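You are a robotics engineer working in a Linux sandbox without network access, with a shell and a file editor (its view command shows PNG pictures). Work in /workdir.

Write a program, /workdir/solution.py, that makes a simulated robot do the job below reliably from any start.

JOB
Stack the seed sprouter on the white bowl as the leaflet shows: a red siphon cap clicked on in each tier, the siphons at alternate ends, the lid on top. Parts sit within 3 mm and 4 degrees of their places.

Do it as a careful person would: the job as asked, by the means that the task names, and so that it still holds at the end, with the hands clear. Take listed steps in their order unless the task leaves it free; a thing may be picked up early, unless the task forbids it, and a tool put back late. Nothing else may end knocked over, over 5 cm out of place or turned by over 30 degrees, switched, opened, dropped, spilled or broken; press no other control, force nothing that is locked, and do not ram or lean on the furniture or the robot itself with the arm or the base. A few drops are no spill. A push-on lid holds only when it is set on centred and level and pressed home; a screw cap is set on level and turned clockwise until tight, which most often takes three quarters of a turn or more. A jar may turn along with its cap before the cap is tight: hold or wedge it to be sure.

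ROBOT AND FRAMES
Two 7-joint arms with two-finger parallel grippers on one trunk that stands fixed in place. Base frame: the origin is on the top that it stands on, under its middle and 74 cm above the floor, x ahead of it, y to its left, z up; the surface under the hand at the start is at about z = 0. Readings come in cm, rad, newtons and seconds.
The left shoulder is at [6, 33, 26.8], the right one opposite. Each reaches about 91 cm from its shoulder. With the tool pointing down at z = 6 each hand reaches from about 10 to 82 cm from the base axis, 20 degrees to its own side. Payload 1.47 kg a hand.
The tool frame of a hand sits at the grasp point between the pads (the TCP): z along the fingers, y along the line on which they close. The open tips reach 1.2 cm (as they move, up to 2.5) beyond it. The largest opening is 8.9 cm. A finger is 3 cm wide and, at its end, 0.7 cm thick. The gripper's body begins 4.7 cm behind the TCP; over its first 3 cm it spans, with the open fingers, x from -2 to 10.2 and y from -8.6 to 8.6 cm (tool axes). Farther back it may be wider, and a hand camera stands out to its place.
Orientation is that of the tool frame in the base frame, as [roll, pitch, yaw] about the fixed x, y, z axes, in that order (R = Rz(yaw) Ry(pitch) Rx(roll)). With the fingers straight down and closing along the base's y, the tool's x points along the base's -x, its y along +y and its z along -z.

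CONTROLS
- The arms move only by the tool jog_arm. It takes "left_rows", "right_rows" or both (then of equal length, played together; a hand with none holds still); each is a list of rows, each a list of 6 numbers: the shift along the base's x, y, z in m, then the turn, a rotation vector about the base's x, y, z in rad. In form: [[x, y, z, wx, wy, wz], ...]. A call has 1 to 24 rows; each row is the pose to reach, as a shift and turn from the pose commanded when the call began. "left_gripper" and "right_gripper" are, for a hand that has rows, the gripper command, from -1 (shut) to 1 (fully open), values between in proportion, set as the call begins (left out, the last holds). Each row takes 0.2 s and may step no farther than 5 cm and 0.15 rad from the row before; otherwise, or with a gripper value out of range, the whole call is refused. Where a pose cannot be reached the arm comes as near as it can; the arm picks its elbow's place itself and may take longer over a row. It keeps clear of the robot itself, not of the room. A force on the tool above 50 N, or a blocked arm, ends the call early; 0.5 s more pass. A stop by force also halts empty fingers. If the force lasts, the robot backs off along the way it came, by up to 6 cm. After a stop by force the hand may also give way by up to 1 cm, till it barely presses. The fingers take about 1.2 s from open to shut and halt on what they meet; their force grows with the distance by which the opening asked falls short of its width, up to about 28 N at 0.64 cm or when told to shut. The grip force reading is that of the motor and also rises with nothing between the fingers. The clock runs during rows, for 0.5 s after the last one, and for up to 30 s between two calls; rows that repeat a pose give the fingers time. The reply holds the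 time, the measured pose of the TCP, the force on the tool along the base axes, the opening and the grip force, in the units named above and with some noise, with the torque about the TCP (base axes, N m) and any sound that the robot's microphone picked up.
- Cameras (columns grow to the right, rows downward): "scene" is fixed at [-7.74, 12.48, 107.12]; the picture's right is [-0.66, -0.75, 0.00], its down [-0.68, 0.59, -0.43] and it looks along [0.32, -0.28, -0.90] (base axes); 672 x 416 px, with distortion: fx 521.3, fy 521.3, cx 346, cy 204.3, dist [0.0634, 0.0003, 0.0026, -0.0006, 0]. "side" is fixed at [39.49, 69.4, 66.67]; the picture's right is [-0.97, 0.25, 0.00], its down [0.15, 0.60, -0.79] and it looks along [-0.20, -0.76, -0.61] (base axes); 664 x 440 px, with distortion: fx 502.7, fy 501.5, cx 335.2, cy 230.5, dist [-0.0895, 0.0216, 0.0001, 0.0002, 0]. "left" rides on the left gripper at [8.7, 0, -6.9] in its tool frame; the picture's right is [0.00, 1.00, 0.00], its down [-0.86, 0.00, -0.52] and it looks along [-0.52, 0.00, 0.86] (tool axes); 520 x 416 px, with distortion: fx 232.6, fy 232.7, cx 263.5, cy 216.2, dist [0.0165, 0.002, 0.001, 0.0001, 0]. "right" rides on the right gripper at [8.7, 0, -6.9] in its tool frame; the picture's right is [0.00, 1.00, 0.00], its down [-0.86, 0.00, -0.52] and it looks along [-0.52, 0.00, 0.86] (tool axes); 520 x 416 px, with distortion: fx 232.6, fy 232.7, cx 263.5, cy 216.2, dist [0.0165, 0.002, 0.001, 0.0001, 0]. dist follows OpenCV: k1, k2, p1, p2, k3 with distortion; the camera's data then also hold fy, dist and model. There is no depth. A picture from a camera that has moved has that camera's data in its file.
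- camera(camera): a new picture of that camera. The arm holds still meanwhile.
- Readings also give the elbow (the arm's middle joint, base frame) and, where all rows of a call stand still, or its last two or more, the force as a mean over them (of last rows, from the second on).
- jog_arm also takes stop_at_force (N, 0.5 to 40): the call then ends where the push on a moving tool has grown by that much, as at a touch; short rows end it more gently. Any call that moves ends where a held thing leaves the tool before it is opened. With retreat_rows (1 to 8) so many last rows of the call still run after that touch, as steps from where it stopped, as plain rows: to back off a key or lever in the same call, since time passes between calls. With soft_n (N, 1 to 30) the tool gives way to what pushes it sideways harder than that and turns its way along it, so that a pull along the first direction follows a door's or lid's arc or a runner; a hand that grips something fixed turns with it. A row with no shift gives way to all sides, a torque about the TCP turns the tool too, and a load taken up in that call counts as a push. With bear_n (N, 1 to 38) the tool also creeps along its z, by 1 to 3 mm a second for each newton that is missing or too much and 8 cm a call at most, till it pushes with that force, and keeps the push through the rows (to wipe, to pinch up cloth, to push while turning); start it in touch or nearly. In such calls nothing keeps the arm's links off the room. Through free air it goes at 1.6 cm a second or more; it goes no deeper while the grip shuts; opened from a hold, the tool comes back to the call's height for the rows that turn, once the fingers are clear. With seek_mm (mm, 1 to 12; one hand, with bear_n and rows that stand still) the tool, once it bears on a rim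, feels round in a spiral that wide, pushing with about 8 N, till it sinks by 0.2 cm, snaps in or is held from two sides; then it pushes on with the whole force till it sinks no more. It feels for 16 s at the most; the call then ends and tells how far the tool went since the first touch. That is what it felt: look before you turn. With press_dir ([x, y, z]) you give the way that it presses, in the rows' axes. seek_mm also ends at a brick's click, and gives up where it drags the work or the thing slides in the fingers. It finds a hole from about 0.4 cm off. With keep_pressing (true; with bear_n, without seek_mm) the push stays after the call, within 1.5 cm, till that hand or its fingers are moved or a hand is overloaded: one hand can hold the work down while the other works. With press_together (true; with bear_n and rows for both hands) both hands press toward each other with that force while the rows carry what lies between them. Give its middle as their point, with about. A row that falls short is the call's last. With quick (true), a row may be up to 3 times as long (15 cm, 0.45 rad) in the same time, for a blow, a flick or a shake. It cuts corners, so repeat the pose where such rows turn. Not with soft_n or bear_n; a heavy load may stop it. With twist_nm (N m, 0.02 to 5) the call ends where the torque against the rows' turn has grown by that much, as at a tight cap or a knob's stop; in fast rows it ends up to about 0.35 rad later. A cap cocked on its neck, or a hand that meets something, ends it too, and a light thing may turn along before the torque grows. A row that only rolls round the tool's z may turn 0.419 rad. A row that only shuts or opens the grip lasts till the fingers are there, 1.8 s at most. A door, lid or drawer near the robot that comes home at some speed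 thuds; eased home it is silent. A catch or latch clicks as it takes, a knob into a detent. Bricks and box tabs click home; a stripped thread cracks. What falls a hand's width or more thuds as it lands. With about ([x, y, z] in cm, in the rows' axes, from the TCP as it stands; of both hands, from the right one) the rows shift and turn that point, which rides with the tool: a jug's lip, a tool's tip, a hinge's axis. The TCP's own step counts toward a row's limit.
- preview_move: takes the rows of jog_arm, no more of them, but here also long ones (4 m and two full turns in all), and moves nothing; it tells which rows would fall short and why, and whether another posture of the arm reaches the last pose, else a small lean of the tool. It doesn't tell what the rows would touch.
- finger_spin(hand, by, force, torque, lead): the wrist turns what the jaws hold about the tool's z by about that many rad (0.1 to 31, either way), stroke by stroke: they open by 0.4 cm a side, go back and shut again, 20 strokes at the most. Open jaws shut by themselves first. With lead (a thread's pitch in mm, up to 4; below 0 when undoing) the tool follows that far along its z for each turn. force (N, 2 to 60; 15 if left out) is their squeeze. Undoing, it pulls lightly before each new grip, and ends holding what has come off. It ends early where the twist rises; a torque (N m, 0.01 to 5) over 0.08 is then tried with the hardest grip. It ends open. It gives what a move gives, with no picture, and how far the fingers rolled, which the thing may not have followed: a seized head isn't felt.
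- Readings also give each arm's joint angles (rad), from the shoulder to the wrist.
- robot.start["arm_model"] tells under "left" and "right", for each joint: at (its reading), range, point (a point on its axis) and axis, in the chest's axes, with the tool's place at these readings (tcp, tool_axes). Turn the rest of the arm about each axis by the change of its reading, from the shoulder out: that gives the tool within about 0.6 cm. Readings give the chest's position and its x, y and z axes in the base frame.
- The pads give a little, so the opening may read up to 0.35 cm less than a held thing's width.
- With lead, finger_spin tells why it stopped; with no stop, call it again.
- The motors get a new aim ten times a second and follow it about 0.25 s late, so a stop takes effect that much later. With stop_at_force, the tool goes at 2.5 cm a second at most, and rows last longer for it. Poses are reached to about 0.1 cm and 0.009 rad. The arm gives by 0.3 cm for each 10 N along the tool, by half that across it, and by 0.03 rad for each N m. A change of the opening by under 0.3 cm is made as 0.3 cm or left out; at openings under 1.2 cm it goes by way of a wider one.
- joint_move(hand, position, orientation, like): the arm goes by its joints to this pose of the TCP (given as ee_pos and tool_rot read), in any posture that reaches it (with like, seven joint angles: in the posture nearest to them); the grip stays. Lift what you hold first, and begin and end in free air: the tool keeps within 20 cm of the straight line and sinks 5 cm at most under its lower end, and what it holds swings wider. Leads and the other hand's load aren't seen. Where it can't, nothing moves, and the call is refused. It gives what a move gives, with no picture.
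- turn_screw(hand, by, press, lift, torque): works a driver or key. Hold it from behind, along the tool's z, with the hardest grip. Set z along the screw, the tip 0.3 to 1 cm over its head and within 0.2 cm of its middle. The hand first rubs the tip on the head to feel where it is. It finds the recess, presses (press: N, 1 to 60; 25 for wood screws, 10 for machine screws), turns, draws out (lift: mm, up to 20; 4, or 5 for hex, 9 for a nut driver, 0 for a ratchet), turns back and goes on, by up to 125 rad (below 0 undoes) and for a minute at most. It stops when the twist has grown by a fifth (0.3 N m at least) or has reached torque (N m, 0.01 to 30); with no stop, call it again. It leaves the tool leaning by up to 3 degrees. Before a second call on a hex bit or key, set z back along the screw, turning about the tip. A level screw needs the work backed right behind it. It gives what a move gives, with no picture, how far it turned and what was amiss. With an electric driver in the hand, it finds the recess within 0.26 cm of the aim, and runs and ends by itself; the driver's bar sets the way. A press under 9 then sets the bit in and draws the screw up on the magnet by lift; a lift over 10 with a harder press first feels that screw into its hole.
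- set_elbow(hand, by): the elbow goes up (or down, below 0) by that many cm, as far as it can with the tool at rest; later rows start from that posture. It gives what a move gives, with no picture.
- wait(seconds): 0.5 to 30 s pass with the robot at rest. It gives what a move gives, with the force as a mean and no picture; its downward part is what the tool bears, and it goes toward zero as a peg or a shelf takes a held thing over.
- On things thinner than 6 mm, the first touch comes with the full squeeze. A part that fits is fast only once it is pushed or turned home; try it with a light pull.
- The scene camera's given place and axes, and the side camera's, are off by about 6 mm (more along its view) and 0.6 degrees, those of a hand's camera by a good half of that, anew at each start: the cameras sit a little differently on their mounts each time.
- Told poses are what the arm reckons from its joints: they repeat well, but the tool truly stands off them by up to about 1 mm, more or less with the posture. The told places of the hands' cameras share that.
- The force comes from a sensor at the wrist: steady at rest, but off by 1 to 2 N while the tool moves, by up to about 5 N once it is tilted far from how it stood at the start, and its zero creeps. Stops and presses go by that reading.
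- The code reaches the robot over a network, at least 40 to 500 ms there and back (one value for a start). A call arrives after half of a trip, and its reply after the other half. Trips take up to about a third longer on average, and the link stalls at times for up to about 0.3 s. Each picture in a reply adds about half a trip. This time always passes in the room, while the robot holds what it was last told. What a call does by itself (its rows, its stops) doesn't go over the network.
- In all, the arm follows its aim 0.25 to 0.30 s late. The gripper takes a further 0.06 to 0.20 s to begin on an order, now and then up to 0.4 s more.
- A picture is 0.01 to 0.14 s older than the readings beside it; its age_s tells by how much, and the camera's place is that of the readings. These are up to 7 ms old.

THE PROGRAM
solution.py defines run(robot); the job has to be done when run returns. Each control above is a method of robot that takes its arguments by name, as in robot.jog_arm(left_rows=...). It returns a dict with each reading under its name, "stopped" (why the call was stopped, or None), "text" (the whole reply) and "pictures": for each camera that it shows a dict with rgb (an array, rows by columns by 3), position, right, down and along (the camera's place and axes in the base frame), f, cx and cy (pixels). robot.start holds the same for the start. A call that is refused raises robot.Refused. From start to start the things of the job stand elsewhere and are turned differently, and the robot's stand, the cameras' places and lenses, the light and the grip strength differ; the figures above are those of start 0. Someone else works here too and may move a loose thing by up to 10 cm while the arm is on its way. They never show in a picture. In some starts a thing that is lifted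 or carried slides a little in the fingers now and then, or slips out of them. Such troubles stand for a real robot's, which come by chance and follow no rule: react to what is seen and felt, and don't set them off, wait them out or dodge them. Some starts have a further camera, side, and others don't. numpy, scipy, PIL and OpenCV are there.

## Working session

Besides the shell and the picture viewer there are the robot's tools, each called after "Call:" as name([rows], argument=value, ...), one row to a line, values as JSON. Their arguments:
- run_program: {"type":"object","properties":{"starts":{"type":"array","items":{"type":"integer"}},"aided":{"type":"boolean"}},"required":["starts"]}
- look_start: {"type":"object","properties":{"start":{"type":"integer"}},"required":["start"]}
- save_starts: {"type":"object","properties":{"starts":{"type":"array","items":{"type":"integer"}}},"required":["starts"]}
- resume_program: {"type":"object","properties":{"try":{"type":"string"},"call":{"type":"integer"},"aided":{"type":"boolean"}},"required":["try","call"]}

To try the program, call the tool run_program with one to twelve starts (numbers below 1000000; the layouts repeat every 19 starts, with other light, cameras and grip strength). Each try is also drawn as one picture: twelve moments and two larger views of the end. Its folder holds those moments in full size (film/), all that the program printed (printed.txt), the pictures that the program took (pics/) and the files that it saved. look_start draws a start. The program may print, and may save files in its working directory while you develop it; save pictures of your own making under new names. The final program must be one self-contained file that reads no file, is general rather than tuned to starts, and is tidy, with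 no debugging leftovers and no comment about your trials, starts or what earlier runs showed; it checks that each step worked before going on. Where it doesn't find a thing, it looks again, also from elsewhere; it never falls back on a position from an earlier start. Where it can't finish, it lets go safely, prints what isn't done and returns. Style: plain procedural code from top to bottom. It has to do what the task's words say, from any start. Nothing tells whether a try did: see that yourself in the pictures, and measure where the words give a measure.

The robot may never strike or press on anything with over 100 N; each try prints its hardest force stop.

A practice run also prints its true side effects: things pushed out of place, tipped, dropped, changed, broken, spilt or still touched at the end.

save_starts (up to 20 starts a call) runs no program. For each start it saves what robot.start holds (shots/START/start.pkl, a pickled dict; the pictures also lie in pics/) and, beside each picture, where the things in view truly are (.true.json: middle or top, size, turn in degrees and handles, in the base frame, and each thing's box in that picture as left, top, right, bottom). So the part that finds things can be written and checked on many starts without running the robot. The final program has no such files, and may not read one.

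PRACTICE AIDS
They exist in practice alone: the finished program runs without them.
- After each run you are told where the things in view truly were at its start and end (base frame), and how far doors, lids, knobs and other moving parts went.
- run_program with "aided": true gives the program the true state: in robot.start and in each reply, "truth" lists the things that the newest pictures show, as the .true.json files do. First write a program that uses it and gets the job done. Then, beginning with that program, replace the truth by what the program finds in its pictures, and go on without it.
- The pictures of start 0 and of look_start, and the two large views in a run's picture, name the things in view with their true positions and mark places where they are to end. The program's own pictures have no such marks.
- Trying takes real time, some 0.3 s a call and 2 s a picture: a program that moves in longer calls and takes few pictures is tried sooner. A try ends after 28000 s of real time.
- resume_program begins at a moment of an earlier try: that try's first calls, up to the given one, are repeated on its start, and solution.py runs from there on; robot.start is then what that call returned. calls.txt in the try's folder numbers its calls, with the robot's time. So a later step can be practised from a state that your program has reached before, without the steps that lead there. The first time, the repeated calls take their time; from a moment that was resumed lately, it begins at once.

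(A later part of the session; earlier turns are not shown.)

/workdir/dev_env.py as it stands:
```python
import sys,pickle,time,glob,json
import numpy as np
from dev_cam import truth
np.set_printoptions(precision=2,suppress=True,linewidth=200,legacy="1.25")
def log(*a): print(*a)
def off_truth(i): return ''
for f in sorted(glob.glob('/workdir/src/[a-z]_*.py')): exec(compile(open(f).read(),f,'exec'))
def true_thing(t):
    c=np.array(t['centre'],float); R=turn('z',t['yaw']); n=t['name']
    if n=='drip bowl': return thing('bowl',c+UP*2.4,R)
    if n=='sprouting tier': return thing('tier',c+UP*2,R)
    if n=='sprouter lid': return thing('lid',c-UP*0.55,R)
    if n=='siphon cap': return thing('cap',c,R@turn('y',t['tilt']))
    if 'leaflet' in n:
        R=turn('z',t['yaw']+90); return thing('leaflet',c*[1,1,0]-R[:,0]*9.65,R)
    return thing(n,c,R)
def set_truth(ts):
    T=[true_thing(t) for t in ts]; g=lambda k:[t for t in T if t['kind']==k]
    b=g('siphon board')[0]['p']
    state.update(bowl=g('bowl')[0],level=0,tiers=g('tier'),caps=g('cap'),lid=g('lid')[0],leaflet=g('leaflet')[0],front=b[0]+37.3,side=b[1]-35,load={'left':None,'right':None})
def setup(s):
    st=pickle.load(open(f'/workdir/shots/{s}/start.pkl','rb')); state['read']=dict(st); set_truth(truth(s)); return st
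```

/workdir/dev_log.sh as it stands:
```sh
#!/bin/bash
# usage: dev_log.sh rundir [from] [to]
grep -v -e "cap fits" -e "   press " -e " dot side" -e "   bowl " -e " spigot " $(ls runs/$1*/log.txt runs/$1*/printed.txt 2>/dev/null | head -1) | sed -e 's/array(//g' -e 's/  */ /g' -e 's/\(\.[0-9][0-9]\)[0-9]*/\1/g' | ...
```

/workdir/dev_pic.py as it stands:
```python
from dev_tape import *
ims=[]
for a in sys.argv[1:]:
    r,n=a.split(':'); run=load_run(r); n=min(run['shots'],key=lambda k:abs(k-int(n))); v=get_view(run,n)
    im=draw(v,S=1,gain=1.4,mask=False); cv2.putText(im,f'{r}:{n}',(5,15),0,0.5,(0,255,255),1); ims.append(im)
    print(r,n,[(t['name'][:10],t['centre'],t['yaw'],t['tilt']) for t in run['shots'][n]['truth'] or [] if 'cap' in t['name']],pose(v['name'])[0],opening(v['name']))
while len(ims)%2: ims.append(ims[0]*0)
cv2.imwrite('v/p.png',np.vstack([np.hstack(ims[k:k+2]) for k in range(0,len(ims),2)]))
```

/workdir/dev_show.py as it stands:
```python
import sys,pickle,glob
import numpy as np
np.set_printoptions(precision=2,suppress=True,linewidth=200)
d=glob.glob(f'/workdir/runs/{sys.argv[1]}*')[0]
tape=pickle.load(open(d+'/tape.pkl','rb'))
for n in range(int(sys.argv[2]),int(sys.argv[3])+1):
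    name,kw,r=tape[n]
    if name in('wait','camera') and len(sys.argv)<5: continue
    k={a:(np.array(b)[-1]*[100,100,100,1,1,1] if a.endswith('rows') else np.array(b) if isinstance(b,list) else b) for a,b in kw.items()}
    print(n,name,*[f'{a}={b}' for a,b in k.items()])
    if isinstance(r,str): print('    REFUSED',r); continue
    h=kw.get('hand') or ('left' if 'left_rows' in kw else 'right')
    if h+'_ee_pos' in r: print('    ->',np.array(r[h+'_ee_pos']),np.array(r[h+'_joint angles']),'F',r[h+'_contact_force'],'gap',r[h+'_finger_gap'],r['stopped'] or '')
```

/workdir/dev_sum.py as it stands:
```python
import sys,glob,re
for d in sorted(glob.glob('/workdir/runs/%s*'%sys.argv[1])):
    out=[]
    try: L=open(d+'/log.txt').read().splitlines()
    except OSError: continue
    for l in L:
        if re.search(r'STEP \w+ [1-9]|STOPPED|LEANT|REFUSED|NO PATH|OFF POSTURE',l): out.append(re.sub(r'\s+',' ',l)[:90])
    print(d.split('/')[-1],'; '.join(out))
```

```bash
cd /workdir && python dev_sum.py 032 | cut -c1-300; grep -h -E "UNSETTLED|LEANT" runs/032*/log.txt; W=190 ./dev_log.sh 032_start169 330 620 | grep -v -E "cap fits|  end |stack \[|survey" | head -60
```

```text
032_start168 
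032_start169 [364 637s] STEP fit_siphon 1 level 3; [407 704s] STEP fit_siphon 2 level 3; [450 769s] STEP fit_siphon 3 level 3; [518 879s] STEP fit_siphon 4 level 3; [561 946s] STEP fit_siphon 5 level 3; [604 1011s] STEP fit_siphon 6 level 3; [647 1078s] STEP fit_siphon 7 level 3; [715 1192s] STEP fi
032_start170 
032_start171 [232 366s] STOPPED joint_move stopped (left hand): the held thing left the tool; the comma; [254 395s] STEP fit_siphon 1 level 2; [270 423s] REFUSED right [-0.71 -0.5 0.01 2.66 0.21 1.47 0.19] [-0.94 -0.44 0.05 2.92 0.28; [345 540s] STOPPED jog_arm stopped in row 2 (right hand): the hel
032_start172 [86 120s] STEP stack_tier 1 level 0
032_start173 [340 529s] STOPPED joint_move stopped (left hand): the held thing left the tool; the comma; [354 552s] STEP stack_tier 1 level 2; [368 576s] STOPPED joint_move stopped (left hand): the held thing left the tool; the comma; [382 599s] STEP stack_tier 2 level 2; [464 717s] STEP fit_siphon 
032_start174 [368 568s] STOPPED joint_move stopped (left hand): the held thing left the tool; the comma; [390 596s] STEP fit_siphon 1 level 3
032_start175 
032_start176 
032_start177 
032_start178 
032_start179 
[336 585s] cap [ 15.06 -27.27 0.98] [-0.99 -0.11 0. ] found 0.81 0.05 
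[340 595s] cap [ 15.06 -27.27 0.98] [-0.99 -0.11 0. ] found 0.86 0.04 
[340 595s] end -1.0 facing 0.53 ratio 0.2
[340 595s] cap plan ('left', 12.16, 45, [-0.75, 0. , 2.25]), [ 0.71, -0. , 0.71]), [ 1.19, 0.82, -0.07, 1.35, 0.81, 1.37, -2.22]))
[345 609s] cap from hover [0. 0. 0.] found 0.0 
[364 637s] STEP fit_siphon 1 level 3
[372 651s] cap [ 10.33 -24.86 0.91] [ 1. -0.09 0. ] found 0.91 0.07 
[372 651s] end 1.0 facing 0.34 ratio 0.51
[372 651s] cap plan ('right', 20.55, -40, [ 0.02, -0. , 2.79]), [-0.38, -0.87, 0.32]), [ 1. , -0.38, 0.01, 2.87, 0.03, 1.35, 0.02]))
[380 668s] cap from hover [0. 0. 0.] found 0.0 
[407 704s] STEP fit_siphon 2 level 3
[415 717s] cap [ 10.35 -24.88 1.01] [ 1. -0.09 0. ] found 0.89 0.07 
[415 717s] end 1.0 facing 0.33 ratio 0.57
[415 717s] cap plan ('right', 23.76, -40, [-0.21, 0. , 2.99]), [-0.38, -0.87, 0.32]), [ 0.99, -0.36, 0.01, 2.86, 0.03, 1.34, 0.02]))
[423 734s] cap from hover [0. 0. 0.] found 0.0 
[450 769s] STEP fit_siphon 3 level 3
[458 782s] cap [ 10.34 -24.88 0.94] [ 1. -0.09 0. ] found 0.91 0.08 
[458 782s] cap plan ('right', 26.27, -40, [-0.21, -0. , 2.99]), [ 0.38, 0.87, -0.32]), [ 0.99, -0.36, 0.01, 2.86, 0.03, 1.34, 0.02]))
[466 799s] cap from hover [0. 0. 0.] found 0.0 
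[518 879s] STEP fit_siphon 4 level 3
[526 894s] cap [ 10.34 -24.86 1.05] [ 1. -0.08 0. ] found 0.89 0.07 
[526 894s] end 1.0 facing 0.34 ratio 0.51
[526 894s] cap plan ('right', 27.97, -40, [0.02, 0. , 2.79]), [-0.38, -0.87, 0.32]), [ 1. , -0.37, 0.01, 2.87, 0.03, 1.35, 0.02]))
[534 911s] cap from hover [0. 0. 0.] found 0.0 
[561 946s] STEP fit_siphon 5 level 3
[569 960s] cap [ 10.33 -24.87 0.91] [ 1. -0.08 0. ] found 0.9 0.08 
[569 960s] end 1.0 facing 0.33 ratio 0.49
[569 960s] cap plan ('right', 30.53, -40, [0.02, 0. , 2.79]), [-0.38, -0.87, 0.32]), [ 1. , -0.38, 0.01, 2.87, 0.03, 1.35, 0.02]))
[577 976s] cap from hover [0. 0. 0.] found 0.0 
[604 1011s] STEP fit_siphon 6 level 3
[612 1025s] cap [ 10.33 -24.86 0.95] [ 1. -0.08 0. ] found 0.91 0.07 
[612 1025s] cap plan ('right', 32.95, -40, [ 0.02, -0. , 2.79]), [ 0.38, 0.87, -0.32]), [ 1. , -0.37, 0.01, 2.87, 0.03, 1.35, 0.02]))
[620 1042s] cap from hover [0. 0. 0.] found 0.0 
```

```bash
cd /workdir && python dev_show.py 032_start169 338 346 | cut -c1-200; python dev_pic.py 032_start169:340 032_start169:345 032_start169:372 032_start169:380
```

```text
338 joint_move hand=left position=[ 19.73 -30.07  10.94] like=[ 1.37  0.64 -0.05  1.52  0.16  0.89  2.28] orientation=[3.14 0.14 1.05]
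    -> [ 19.82 -30.09  10.91] [ 1.37  0.64 -0.06  1.52  0.17  0.89  2.28] F [-0.3, -0.1, 0.4] gap 8.88 
341 joint_move hand=left position=[ 25.15 -31.86  14.11] like=[ 1.19  0.64 -0.07  1.52  0.81  0.89 -2.22] orientation=[-2.78 -0.5  -2.97]
    -> [ 25.15 -31.83  14.06] [ 1.2   0.64 -0.07  1.52  0.8   0.89 -2.22] F [-0.3, -0.8, 0.3] gap 8.88 
342 joint_move hand=left position=[ 16.11 -27.15   9.52] like=[ 1.19  0.82 -0.07  1.35  0.81  1.37 -2.22] orientation=[-3.14 -0.79 -3.03]
    -> [ 16.14 -27.1    9.55] [ 1.18  0.81 -0.04  1.36  0.78  1.36 -2.22] F [0.1, -0.4, 1.4] gap 8.88 
343 jog_arm left_rows=[0. 0. 0. 0. 0. 0.] left_gripper=-0.2808988764044944
    -> [ 16.17 -27.11   9.56] [ 1.17  0.81 -0.04  1.35  0.79  1.36 -2.22] F [0.0, -0.5, 1.4] gap 3.24 
346 joint_move hand=left position=[37.47  3.98 22.62] like=[ 0.47  0.07  0.03  2.    0.46  1.4  -2.27] orientation=[-3.14 -0.54 -2.62]
    -> [37.56  4.05 22.68] [ 0.48  0.07  0.01  2.    0.47  1.4  -2.27] F [-0.2, -0.6, 0.9] gap 3.24 
032_start169 340 [] [ 19.82 -30.09  10.93] 8.88
032_start169 345 [] [ 16.17 -27.11   9.56] 3.24
032_start169 372 [] [ 17.6  -19.15   9.03] 8.88
032_start169 380 [] [ 11.34 -23.42   9.51] 3.68
```

View /workdir/v/p.png

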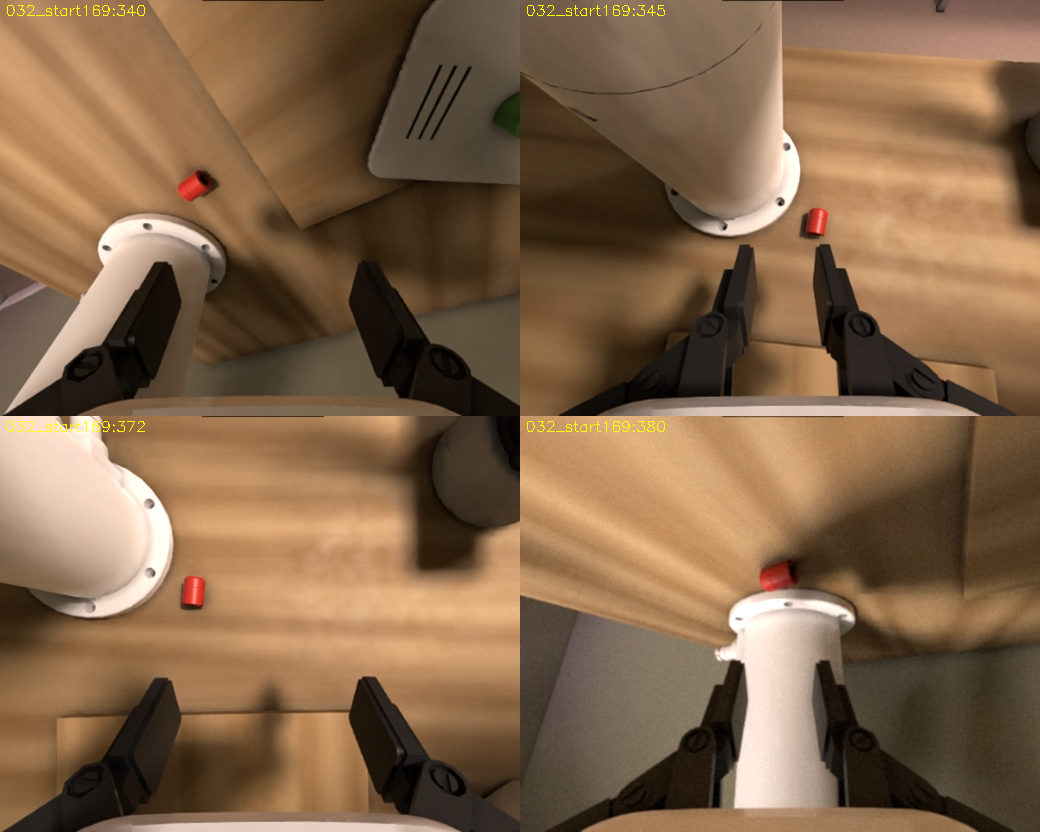

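```bash
cd /workdir && cat dev_tape.py | head -40; ls runs/032_start169/pics | head -4
```

```text
from dev_env import *
import re,os
def logname(d): return 'log.txt' if os.path.exists(d+'/log.txt') else 'printed.txt'
def load_run(d):
    d=glob.glob(f'/workdir/runs/{d}*')[0]
    tape=pickle.load(open(d+'/tape.pkl','rb'))
    pngs=[f for f in sorted(glob.glob(d+'/pics/*.png'),key=lambda f:int(os.path.basename(f).split('_')[0])) if not os.path.basename(f).startswith('000_')]
    k=0; shots={}; read={}
    for n,(name,kw,r) in enumerate(tape):
        if isinstance(r,str): continue
        if name!='camera': read={**read,**r}
        else:
            shots[n]=dict(file=pngs[k],cam=kw['camera'],shot=r['pictures'][kw['camera']],read=read,truth=r.get('truth')); k+=1
    mounts={'left':np.zeros(6),'right':np.zeros(6)}
    for l in open(d+'/'+logname(d if 'd' in dir() else run['dir'])):
        m=re.search(r'mount (\w+) \[(.*?)\] \[(.*?)\]',l)
        if m: mounts[m[1]]=np.r_[[float(x) for x in m[2].split()],np.radians([float(x) for x in m[3].split()])]
    run=dict(dir=d,tape=tape,shots=shots,mounts=mounts,wood={})
    for h in HANDS:
        get_view(run,min(n for n in shots if shots[n]['cam']==h))
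    return run
def get_view(run,n):
    s=run['shots'][n]; state.update(read=dict(s['read']),mount=run['mounts'],wood=run['wood'])
    rgb=cv2.imread(s['file'])[...,::-1]
    assert int(rgb.astype(np.int64).sum())==s['shot']['rgb'],(n,s['file'])
    v=read_picture(s['cam'],{**s['shot'],'rgb':rgb}); v['rgb']=rgb; v['truth']=[true_thing(t) for t in s['truth'] or []]
    return v
def draw(v,items=(),edges=None,S=2,gain=1.0,mask=True):
    im=cv2.resize(np.clip(v['rgb'][...,::-1]*gain,0,255).astype(np.uint8),None,fx=S,fy=S,interpolation=cv2.INTER_CUBIC)
    P=lambda px:np.round(((px+0.5)*S-0.5)*16).astype(np.int32)
    if mask:
        cs,_=cv2.findContours(cv2.resize(v['free'],None,fx=S,fy=S,interpolation=cv2.INTER_NEAREST).astype(np.uint8),cv2.RETR_LIST,cv2.CHAIN_APPROX_SIMPLE); cv2.drawContours(im,cs,-1,(255,128,0),1)
    for it,col in zip(items,[(0,255,255),(255,0,255),(255,255,0),(0,0,255)]*3):
        c=corners(it['kind']); n=32 if it['kind']=='cap' else 28
        for ring in c.reshape(-1,n,3):
            ring=np.vstack([np.linspace(a,b,6) for a,b in zip(ring,np.roll(ring,-1,0))])
            for q in P(project(v,placed(it,ring)))[::2]: cv2.circle(im,tuple(int(x) for x in q),8,col,-1,cv2.LINE_AA,4)
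    if edges is not None:
        for q in P(edges[1]): cv2.circle(im,tuple(int(x) for x in q),24,(0,0,255),-1,cv2.LINE_AA,4)
    return im
000_left.json
000_left.png
000_right.json
000_right.png
```

```bash
cd /workdir; ls; wc -l src/*.py; cat src/c_vision.py | head -220
```

```text
build.py
dev_balls.py
dev_c7.py
dev_c8.py
dev_cam.py
dev_capdrops.py
dev_carry.py
dev_cov.py
dev_drift.py
dev_ends.py
dev_ends2.py
dev_ends3.py
dev_env.py
dev_fit0.py
dev_h1.py
dev_h2.py
dev_h3.py
dev_held.py
dev_kin.py
dev_l2.py
dev_leaf.py
dev_leaf2.py
dev_like.py
dev_list.py
dev_log.sh
dev_m.py
dev_near.py
dev_pic.py
dev_plan.py
dev_ref.py
dev_rel.py
dev_set.py
dev_show.py
dev_slips.py
dev_sph.py
dev_sub.py
dev_sum.py
dev_swing.py
dev_swing2.py
dev_swing3.py
dev_t1.py
dev_tape.py
dev_v1.py
dev_v2.py
dev_v3.py
dev_wrap.py
dev_x.py
ends.pkl
ex1.py
ex10.py
ex2.py
ex3.py
ex4.py
ex5.py
ex6.py
ex7.py
ex8.py
ex9.py
ex_fault.py
ex_up.py
lib0.py
lib1.py
lib2.py
pics
runs
shots
solution.py
src
start0
v
  128 src/a_head.py
  462 src/b_motion.py
  426 src/c_vision.py
  283 src/d_look.py
  339 src/e_handle.py
  271 src/f_caps.py
   71 src/g_run.py
 1980 total
# ---------------------------------------------------------------- pictures

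def placed(item, points):
    return points @ item["R"].T + item["p"]


def moved(item, change, frame=None):
    """The thing shifted and turned in its own frame, or in another one."""
    origin, axes = frame or (item["p"], item["R"])
    rotation = Rotation.from_rotvec(axes @ change[3:]).as_matrix()
    return {**item, "p": origin + axes @ change[:3] + rotation @ (item["p"] - origin), "R": rotation @ item["R"]}


def held(hand):
    """What a hand holds, in the base frame."""
    p, R = pose(hand)
    load = state["load"][hand]
    return thing(load["kind"], p + R @ load["p"], R @ load["R"])


def in_tool(p, R, item):
    return thing(item["kind"], (item["p"] - p) @ R, R.T @ item["R"])


def corners(kind):
    """Points whose hull is the thing; for all but a cap, the first ring of them is the rim."""
    if kind == "cap":
        angles = np.linspace(0, 2 * np.pi, 32, endpoint=False)
        rings = ((CAP_RADIUS, -CAP_HALF), (CAP_RADIUS, CAP_HALF - 0.12), (CAP_RADIUS - 0.12, CAP_HALF))
        return np.vstack([np.c_[r * np.cos(angles), r * np.sin(angles), np.full(32, z)] for r, z in rings])
    if kind == "leaflet":
        side = ((-1, 0), (LEAFLET_DEPTH, 0), (LEAFLET_SLOPE + 2, LEAFLET_HEIGHT), (LEAFLET_SLOPE - 0.5, LEAFLET_HEIGHT))
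        return np.array([(x, s * (LEAFLET_HALF + 1), z) for x, z in side for s in (-1, 1)])
    rings = ((0, 0), (0, FOOT - DEPTH[kind]), (WALL, -DEPTH[kind]))
    return np.vstack([np.c_[outline(inset), np.full(len(outline()), z)] for inset, z in rings])


def in_camera(view, points):
    camera = moved(view["told"], state["mount"][view["name"]])
    return (points - camera["p"]) @ camera["R"]


def eye(view):
    return moved(view["told"], state["mount"][view["name"]])["p"]


def project(view, points):
    v = in_camera(view, points)
    x, y = np.clip(np.moveaxis(v[..., :2] / np.maximum(v[..., 2:], 0.05), -1, 0), -30, 30)
    k1, k2, p1, p2, k3 = view["dist"]
    r2 = np.minimum(x * x + y * y, 2.5)
    gain = 1 + r2 * (k1 + r2 * (k2 + r2 * k3))
    bent = [x * gain + 2 * p1 * x * y + p2 * (r2 + 2 * x * x), y * gain + p1 * (r2 + 2 * y * y) + 2 * p2 * x * y]
    return np.stack(bent, -1) * view["focal"] + view["centre"]


def ray(view, pixel):
    K = np.array([[view["focal"][0], 0, view["centre"][0]], [0, view["focal"][1], view["centre"][1]], [0, 0, 1]])
    flat = cv2.undistortPoints(np.array([[pixel]], float), K, view["dist"])[0, 0]
    return unit(moved(view["told"], state["mount"][view["name"]])["R"] @ np.r_[flat, 1])


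def sample(image, pixels):
    return map_coordinates(image, [pixels[..., 1], pixels[..., 0]], order=1, output=np.float32)


def cover(view, mask, points):
    """Blank out what lies behind the hull of these points."""
    ahead = points[in_camera(view, points)[:, 2] > 0.5]
    if len(ahead) >= 3:
        cv2.fillConvexPoly(mask, cv2.convexHull(project(view, ahead).round().astype(np.int32)), 0)


def past_hand(view, hand):
    """1 where the camera's own hand is not in the way."""
    mask = np.zeros(view["shape"], np.float32)
    mask[3:-3, 3:-3] = 1
    p, R = pose(hand)
    inner, tip = opening(hand) / 2, tip_reach(opening(hand))
    finger = ((-0.05, tip + 0.12), (0.8, tip + 0.12), (1.55, tip - 2), (1.7, tip - 4), (-0.05, -4.7))
    link = ((1.9, tip - 4.0), (4.6 - inner / 4, -4.7), (0, -4.7))
    for part in (finger, link):
        for side in (-1, 1):
            cover(view, mask, np.array([(x, side * (inner + y), z) for x in (-1.6, 1.6) for y, z in part]) @ R.T + p)
    cover(view, mask, np.array([(x, y, z) for x in (-3.0, 3.2) for y in (-6, 6) for z in (-4.55, -7)]) @ R.T + p)
    return mask


def past_robot(view, hand):
    """1 where no part of the robot is in the way."""
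    mask = view["near"].copy()
    star = unit(np.array([v for v in np.ndindex(3, 3, 3) if v != (1, 1, 1)]) - 1.0)
    for centre, radius in zip(POST_BALLS[:, :3], POST_BALLS[:, 3]):
        cover(view, mask, centre + radius * star)
    for arm in HANDS:
        centres, radii, _, links = robot_balls(arm, joints(arm), opening(arm))
        for centre, radius, link in zip(centres[0], radii, links):
            if arm != hand or link <= 2:
                cover(view, mask, centre + (radius + 0.5) * star)
    return mask


def take_picture(name):
    """A picture with maps of how green, white and red it is when set against the table's wood."""
    call("wait", seconds=0.5)
    return read_picture(name, call("camera", camera=name)["pictures"][name])


def read_picture(name, shot):
    p, R = pose(name)
    told = thing("camera", p + R @ CAMERA_PLACE, R @ np.c_[[0, 1, 0], CAMERA_DOWN, CAMERA_ALONG])
    view = {"name": name, "told": told, "shape": shot["rgb"].shape[:2],
            "focal": np.array([shot["f"], shot.get("fy", shot["f"])]), "centre": np.array([shot["cx"], shot["cy"]]),
            "dist": np.array(shot.get("dist", np.zeros(5)), float)}
    view["near"] = past_hand(view, name)
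    view["free"] = past_robot(view, name)
    rgb = cv2.GaussianBlur(np.asarray(shot["rgb"], np.float32), (0, 0), 0.7)
    if name not in state["wood"]:
        pixels = project(view, ground_grid(10, 60, -45, 50, 1.0, 0.0))
        colours = np.stack([sample(rgb[..., k], pixels) for k in range(3)], -1)[sample(view["free"], pixels) > 0.5]
        colours = (colours + 1) / (colours[:, :1] + 1)
        warm = colours[(colours[:, 1] < 0.97) & (colours[:, 1] > 0.55)]
        state["wood"][name] = np.median(warm[warm[:, 2] <= np.percentile(warm[:, 2], 75)], axis=0)
    r, g, b = np.moveaxis(rgb / state["wood"][name], -1, 0)
    plain = 0.68 * r + 0.32 * b
    view["bright"] = r
    view["blue"] = np.log((b + 6) / (r + 6))
    view["amount"] = {"green": g - plain, "white": b - r, "red": (r - g) / np.sqrt(r + g + 20)}
    green = np.clip((np.log((g + 6) / (plain + 6)) - 0.08) / 0.2, 0, 1)
    view["share"] = {"green": green, "white": np.clip((view["blue"] - 0.06) / 0.2, 0, 1) * (1 - green),
                     "red": np.clip((np.log((r + 6) / (g + 6)) - 0.1) / 0.4, 0, 1)}
    return view


def hide(view, items):
    """The same picture with these things blanked out."""
    mask = view["free"].copy()
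    for item in items:
        if item is not None:
            cover(view, mask, placed(item, corners(item["kind"]) * 1.04))
    return {**view, "free": mask}


def ground_grid(x0, x1, y0, y1, cell, z):
    y, x = np.meshgrid(np.arange(y0, y1, cell), np.arange(x0, x1, cell))
    return np.stack([x, y, np.full(x.shape, z)], -1)


def from_above(views, colour, grid):
    """How much of a colour the points of a grid show (0.5 where no picture has them), and which are seen."""
    total, weight = np.zeros((2,) + grid.shape[:-1], np.float32)
    for view in views:
        pixels = project(view, grid)
        steep = np.abs(unit(grid - eye(view))[..., 2]) ** 12 * (sample(view["free"], pixels) > 0.99)
        total += steep * sample(view["share"][colour], pixels)
        weight += steep
    return np.where(weight > 0, total / (weight + 1e-20), 0.5).astype(np.float32), weight > 0


# ---------------------------------------------------------------- fitting outlines

def hull_points(view, item, local):
    """Points of a thing evenly along the outline that these corners make in a picture, and the outline's normals."""
    v = in_camera(view, placed(item, local))
    flat = v[:, :2] / np.maximum(v[:, 2:], 0.5)
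    a = cv2.convexHull(flat.astype(np.float32), returnPoints=False)[:, 0]
    b = np.roll(a, -1)
    length = np.linalg.norm(flat[b] - flat[a], axis=1)
    ends = np.cumsum(length)
    along = np.linspace(0, ends[-1], 48 if item["kind"] == "cap" else 180, endpoint=False)
    k = np.searchsorted(ends, along, side="right")
    share = ((ends[k] - along) / length[k] / v[a[k], 2])[:, None]
    share /= share + ((along - ends[k] + length[k]) / length[k] / v[b[k], 2])[:, None]
    return local[b[k]] + share * (local[a[k]] - local[b[k]]), unit(flat[b[k]] - flat[a[k]])[:, ::-1] * [1, -1]


def contour(view, item, rim_only):
    """Where a thing's colour ends in a picture; a tier's glossy wall shows no green at a grazing angle."""
    local = corners(item["kind"])
    if item["kind"] == "cap":
        points, normals = hull_points(view, item, local)
        use = (points[:, 2] < 0.1 - CAP_HALF) | (not rim_only)
        return points[use], normals[use]
    rim, low = hull_points(view, item, local[:len(outline())]), hull_points(view, item, local)
    points, normals = np.vstack([rim[0], low[0]]), np.vstack([rim[1], low[1]])
    outward = unit(np.sign(points) * np.maximum(np.abs(points) - [HALF_LENGTH - CORNER, HALF_WIDTH - CORNER, 9], 0))
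    facing = (unit((eye(view) - item["p"]) @ item["R"] - points) * outward).sum(1)
    grazing, plain = (0.17, 0.32) if item["kind"] == "tier" else (0.0, -0.1)
    use = np.where(np.arange(len(points)) < len(rim[0]), facing < grazing,
                   (facing > plain) & (points[:, 2] < -1e-6) & (not rim_only))
    return points[use], normals[use]


def edge_points(view, item, reach, rim_only):
    """Where a thing's outline runs in a picture: its own points, their pixels and normals, and how many were sought."""
    points, normals = contour(view, item, rim_only)
    pixels = project(view, placed(item, points))
    use = (sample(view["free"], pixels + 3 * normals) > 0.99) & (sample(view["free"], pixels - 3 * normals) > 0.99)
    points, pixels, normals = points[use], pixels[use], normals[use]
    steps = np.arange(-reach - 4, reach + 4.1, 0.25)
    across = pixels[:, None] + steps[:, None] * normals[:, None]
    colour = COLOUR[item["kind"]]
    share = sample(view["share"][colour], across)
    profile = share if reach > 2 else sample(view["amount"][colour], across)
    fall = -gaussian_filter1d(profile, 3, axis=1, order=1)
    fall *= (sample(view["free"], across) > 0.99) * (1 - 0.4 * (steps / reach) ** 2 * (reach > 2))
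    best = fall[:, 16:-16].argmax(1) + 16
    rows = np.arange(len(best))
    before, peak, after = fall[rows, best - 1], fall[rows, best], fall[rows, best + 1]
    offset = steps[best] + 0.125 * np.clip((after - before) / np.maximum(2 * peak - before - after, 1e-6), -1, 1)
    good = (share[rows, best - 8] - share[rows, best + 12] > 0.25) & (peak >= np.maximum(before, after))
    return points[good], (pixels + offset[:, None] * normals)[good], normals[good], len(points)


def edge_errors(view, item, edges):
    points, pixels, normals, _ = edges
    return ((project(view, placed(item, points)) - pixels) * normals).sum(1)


def softened(errors, scale):
```

```bash
cd /workdir; cat src/f_caps.py
```

```text
# ---------------------------------------------------------------- caps

def cap_height(upward):
    """How high a cap's middle is over its lowest point, given the upward part of its axis."""
    return CAP_RADIUS * np.sqrt(max(1 - upward ** 2, 0)) + CAP_HALF * abs(upward)


def pad_place(axis, leans, aside=0.0, step=0.0):
    """Where in the tool frame to hold a cap so that the finger tips stay off the table, or a step in it, at both leans.

    Also gives how firm that hold is, from 0 to 1.
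    """
    tip = tip_reach(2 * CAP_RADIUS)
    x, z = np.meshgrid(np.arange(-2, 2.01, 0.05), tip + np.arange(-1.2, 1.2, 0.05))
    middle = np.stack([x, 0 * x, z], -1).reshape(-1, 3)
    firm = firmness(middle, axis) - (0.3 if aside else 0.02) * np.abs(middle[:, 0] - aside)
    for lean, spare in zip(leans, (0.12 + step, -0.05)):
        up = tool_axes(0, lean)[2]
        firm[tip * up[2] - PAD_HALF * abs(up[0]) - middle @ up + cap_height(axis @ up) < spare] = -1
    return middle[firm.argmax()], firm.max()


def upright_lean(axis):
    """The lean of the tool at which a cap with this axis in the tool frame stands upright."""
    return np.degrees(np.arctan2(axis[0], -axis[2]))


def turning_grips(cap):
    """Ways to take a cap across its side in order to stand it up, or to turn it halfway there."""
    axis = cap["R"][:, 2]
    heading = heading_of(axis)
    options, holds = [], {}
    for lean in LEANS:
        for yaw in range(0, 360, 30) if abs(axis[2]) > 0.96 else (heading, heading + 180):
            R = tool_axes(yaw, lean)
            standing = upright_lean(axis @ R)
            for cost, then in ((0, round(standing)), (4, round(wrap(standing + 90))), (4, round(wrap(standing - 90)))):
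                for aside in (0.0, 0.9, -0.9) if lean == then == 0 else (0.0,):
                    if min(LEANS) <= then <= max(LEANS):
                        key = (lean, then, aside, round(standing))
                        holds[key] = holds.get(key) or pad_place(axis @ R, (lean, then), aside)
                        middle, firm = holds[key]
                        if firm > 0.15:
                            extra = 1 - firm + 2 * abs(aside) + max(-30 - min(lean, then), 0) / 20
                            options.append({**grip(cap, cap["p"] - R @ middle, R, OPEN_GAP["cap"], cost + extra), "then": then})
    return options


def carrying_grips(cap):
    """Ways to take a cap anyhow, best across its side or its ends, only to lay it down in a better place."""
    axis = cap["R"][:, 2]
    heading = heading_of(axis)
    options = []
    for lean in LEANS:
        middle = pad_place(np.array([0.0, 1.0, 0.0]), (lean, lean))[0]
        for swing in range(0, 360, 15):
            R = tool_axes(heading + swing, lean)
            across = abs(axis @ R[:, 1])
            cost = abs(lean) / 40 + 8 * across * np.sqrt(max(1 - across ** 2, 0)) + 5.5
            # A cap that lies against something is taken by the edge of the pads.
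            for aside in (0, 0.9, -0.9, 1.3, -1.3) if lean == 0 else -np.sign(lean) * np.arange(0, 2.5, 0.3):
                p = cap["p"] - R @ middle + aside * turn("z", heading + swing)[:, 0]
                firm = firmness((cap["p"] - p) @ R, axis @ R)
                if firm > 0.15 or aside == 0:
                    options.append({**grip(cap, p, R, 3.7, cost + (aside != 0) * (1 + abs(aside) + 3 * (1 - firm))), "then": lean})
    # Next to a board's edge the finger tips have to stay above the board.
    for lean in (0, -15, 15, -30, 30) if cap["p"][2] < cap_height(axis[2]) + BOARD / 2 else ():
        for yaw in range(0, 360, 30) if abs(axis[2]) > 0.96 else (heading + 90, heading - 90):
            R = tool_axes(yaw, lean)
            middle, firm = pad_place(axis @ R, (lean, lean), step=BOARD)
            if firm > 0.15:
                options.append({**grip(cap, cap["p"] - R @ middle, R, 3.7, 7.0 + abs(lean) / 15 - firm), "then": lean})
    return options


def set_down_plan(hand, load, lean, cap, spots):
    """On which of these spots to set a cap down at this lean: near to where it is, and if it lies, handy to stand up."""
    axis = tool_axes(0, lean) @ load["R"][:, 2]
    swing = heading_of(axis) if abs(axis[2]) < 0.7 else 0.0
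    options = []
    for place, heading, onward in spots:
        R = tool_axes(heading - swing, lean)
        p = place + UP * cap_height(axis[2]) - R @ load["p"]
        cost = np.linalg.norm((place - cap["p"])[:2]) / 20 + (0 if axis[2] > 0.7 else onward if axis[2] > -0.7 else 10)
        options.append({"cost": cost, "route": [(p, R), hover_over(p, R, OPEN_GAP["cap"], load, LOW_HEIGHT)]})
    return choose(hand, options, OPEN_GAP["cap"], spare=[cap])


def cap_spots(cap):
    """Free places and headings to lay a cap on, each with what it then costs to stand the cap up."""
    spots = [(place["p"], heading, 0.0) for place in free_places("cap", [cap]) or state["places"][:1]
             for heading in range(0, 360, 30)]
    lying = [thing("cap", place + UP * CAP_RADIUS, turn("z", heading) @ turn("y", 90)) for place, heading, _ in spots]
    costs = np.full(len(spots), DETOUR)
    for option in turning_grips(lying[0]) if spots else ():
        poses = [tool_for(goal, option["load"]) for goal in lying]
        routes = [[(p, R), hover_over(p, R, option["gap"], option["load"])] for p, R in poses]
        for hand in HANDS if abs(upright_lean(option["load"]["R"][:, 2]) - option["then"]) < 1 else ():
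            down = set_down_plan(hand, option["load"], option["then"], cap, spots)
            if down:
                costs = np.minimum(costs, best_postures(hand, routes, 3.5, None, [cap], -0.5)[0] + down["cost"] + 0.6)
    return [(place, heading, cost) for (place, heading, _), cost in zip(spots, costs)]


def regrasp_plan(cap):
    """The best way to take a cap and set it down nearer to upright."""
    options = [option for option in turning_grips(cap) + carrying_grips(cap) if option["cost"] < np.inf]
    spots, best = cap_spots(cap), None
    for hand in HANDS if options else ():
        costs, postures = best_postures(hand, [option["route"] for option in options], 3.5, None, [cap], -0.5)
        costs += [option["cost"] + busy_penalty(hand) for option in options]
        onward = {}
        for k in np.argsort(costs):
            if costs[k] + 0.3 > (best["cost"] if best else 1e3):
                break
            option, load = options[k], squared(options[k]["load"])
            key = (option["then"], *np.round(load["R"][:, 2], 1))
            if key not in onward:
                onward[key] = set_down_plan(hand, load, option["then"], cap, spots)
            if onward[key]:
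                cost = costs[k] + onward[key]["cost"]
                best = cheapest([best, {**option, "cost": cost, "hand": hand, "posture": postures[k], "spots": spots}])
    return best


def direct_plan(cap, hand):
    """The best way for this hand to take an upright cap from above and bring it to its spigot."""
    if cap["R"][2, 2] < 0.96 or not cap["sure"]:
        return None
    p = cap["p"] + UP * (tip_reach(2 * CAP_RADIUS) - 0.2)
    options = [grip(cap, p, tool_axes(yaw), OPEN_GAP["cap"], busy_penalty(hand)) for yaw in range(0, 360, 15)]
    onward = choose(hand, seat_options(options[0]["load"]), 2 * CAP_RADIUS, spare=[cap])
    plan = choose(hand, options, OPEN_GAP["cap"], spare=[cap]) if onward else None
    return plan and {**plan, "cost": plan["cost"] + onward["cost"]}


def take_cap(cap, plan):
    """Go over a cap, see that it is still there, and pick it up."""
    hand = plan["hand"]
    if not travel(plan):
        return False
    set_gap(hand, plan["gap"])
    seen = fit([take_picture(hand)], cap, (0.2, 0.2, 0.08, 0.002, 0.002, 0.03), (8, 4, 2, 2), frame=(cap["p"], np.eye(3)))
    log("   cap from hover", seen["p"] - cap["p"], "found", seen["found"], off_truth(seen))
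    if seen["found"] < 0.45 or np.linalg.norm(seen["p"] - cap["p"]) > 0.7:
        state["failed"].append((cap["p"], pose(hand)[1], None))
        return False
    cap.update(p=seen["p"], R=seen["R"])
    return take(cap, plan)


def set_cap_down(hand, lean, spots):
    """Set the held cap down on a free place at this lean of the tool; gives the cap as it should then be."""
    plan = set_down_plan(hand, state["load"][hand], lean, held(hand), spots)
    if not (plan and travel(plan) and holding(hand)):
        return None
    p, R = plan["route"][0]
    short = lower(hand, p - UP * 0.6, R, touch=3.0) - 0.6
    log("  set down", short, opening(hand))
    if not holding(hand) or short > 1.0:
        return None
    rise(hand, 0.05)
    cap = held(hand)
    let_go(hand)
    state["caps"].append(cap)
    return cap


def set_on_spigot(hand):
    """Slip the held cap over the top tier's spigot and let go of it there."""
    state["heard"] = ""
    for nudge in NUDGES:
        seat = bring_to_stack(hand)
        if seat is None:
            break
        seat["p"][:2] += nudge
        p, R = tool_for(seat, state["load"][hand])
        settle(hand, p + UP * 3.0, R)
        if holding(hand) and not jog(hand, p + UP * 1.7, R, pace=0.15, stop_at_force=3.5):
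            lower(hand, p - UP * 0.4, R)
        log("  cap touch", pose(hand)[0] - p, force(hand))
        # A cap that has only brushed the spigot slides on at the next push.
        if holding(hand) and 0.6 < pose(hand)[0][2] - p[2] < 1.7:
            lower(hand, p - UP * 0.2, R, touch=5.0)
            log("  cap again", pose(hand)[0] - p, force(hand))
        if not holding(hand):
            break
        if pose(hand)[0][2] - p[2] < 0.75:
            let_go(hand)
            return True
        rise(hand, 3.0)
    return False


def on_spigot(cap):
    where = (cap["p"] - stack_top()["p"]) @ stack_top()["R"]
    return np.linalg.norm((where - SPIGOT)[:2]) < 0.45 and where[2] > SPIGOT[2]


def cap_in_tier(view):
    """The cap that a picture shows in the top tier, if any; glare may leave too little of its red to go by."""
    top = stack_top()
    for spot in red_spots(view, top["p"][2] - 1.8):
        where = (spot["p"] - top["p"]) @ top["R"]
        log("  cap in tier", where, spot["area"]) if across_outline(where) < 0 else None
        if across_outline(where) < 0 and spot["area"] > 1.2:
            return thing("cap", spot["p"], np.eye(3))
    return None


def check_cap():
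    """Look from several sides whether a cap is on the top tier's spigot; one that lies loose in the tier is noted."""
    state.update(capped=False, astray=None)
    for shift in ((0, 0, 0), (0, 7, 0), (0, -7, 0), (0, 0, 10)):
        view = look_down(placed(stack_top(), np.array(shift)), 18)
        cap = cap_in_tier(view) if view and find_stack(view) else None
        if cap and on_spigot(cap):
            state.update(capped=True, astray=None)
            break
        state["astray"] = state["astray"] or cap
    return state["capped"]


def press_cap():
    """Press the cap on the spigot with the shut finger tips till it clicks home."""
    tips = thing("cap", UP * (tip_reach(0) + CAP_HALF), tool_axes(0))
    plan = cheapest(choose(hand, [{**option, "cost": option["cost"] + busy_penalty(hand)} for option in seat_options(tips)], 0.0)
                    for hand in HANDS)
    view = look(plan)
    if not (view and find_stack(view)):
        return
    cap = cap_in_tier(view)
    if cap is None or on_spigot(cap):
        hand = plan["hand"]
        set_gap(hand, 0)
        p, R = tool_for(seats("cap")[plan["way"]], tips)
        if settle(hand, p + UP * 2.0, R) and 0.1 < lower(hand, p - UP * 0.5, R) < 1.4:
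            press(hand, 46)
        rise(hand, 5.0, pace=0.8)


def bring_cap(cap):
    """Take a cap, set it down and take it again till it stands upright in the hand; then set it on the spigot."""
    hands = HANDS
    for _ in range(5):
        if cap is None or not inspect_cap(cap, hands):
            break
        if on_spigot(cap):
            forget(cap)
            return True
        plan = cheapest(direct_plan(cap, hand) for hand in HANDS) or regrasp_plan(cap)
        log("  cap plan", plan and (plan["hand"], round(plan["cost"], 2), plan.get("then"), plan["load"]["p"], plan["load"]["R"][:, 2], plan["posture"]))
        if plan is None or not take_cap(cap, plan):
            break
        if "then" not in plan:
            return set_on_spigot(plan["hand"])
        cap, hands = set_cap_down(plan["hand"], plan["then"], plan["spots"]), [plan["hand"]]
    return False


def fit_siphon(attempt):
    """Set a cap on the top tier's spigot and click it home."""
    caps = sorted(state["caps"], key=lambda cap: np.linalg.norm(cap["p"] - stack_top()["p"]))
    if caps and not state["capped"]:
        state["capped"] = bring_cap(state["astray"] or caps[attempt // 3 % len(caps)])
    if state["capped"] and not clicked():
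        press_cap()
    if not (state["capped"] and clicked() and check_cap()):
        return False
    state.update(clicked=state["clicked"] + 1, capped=False, heard="")
    return True
```

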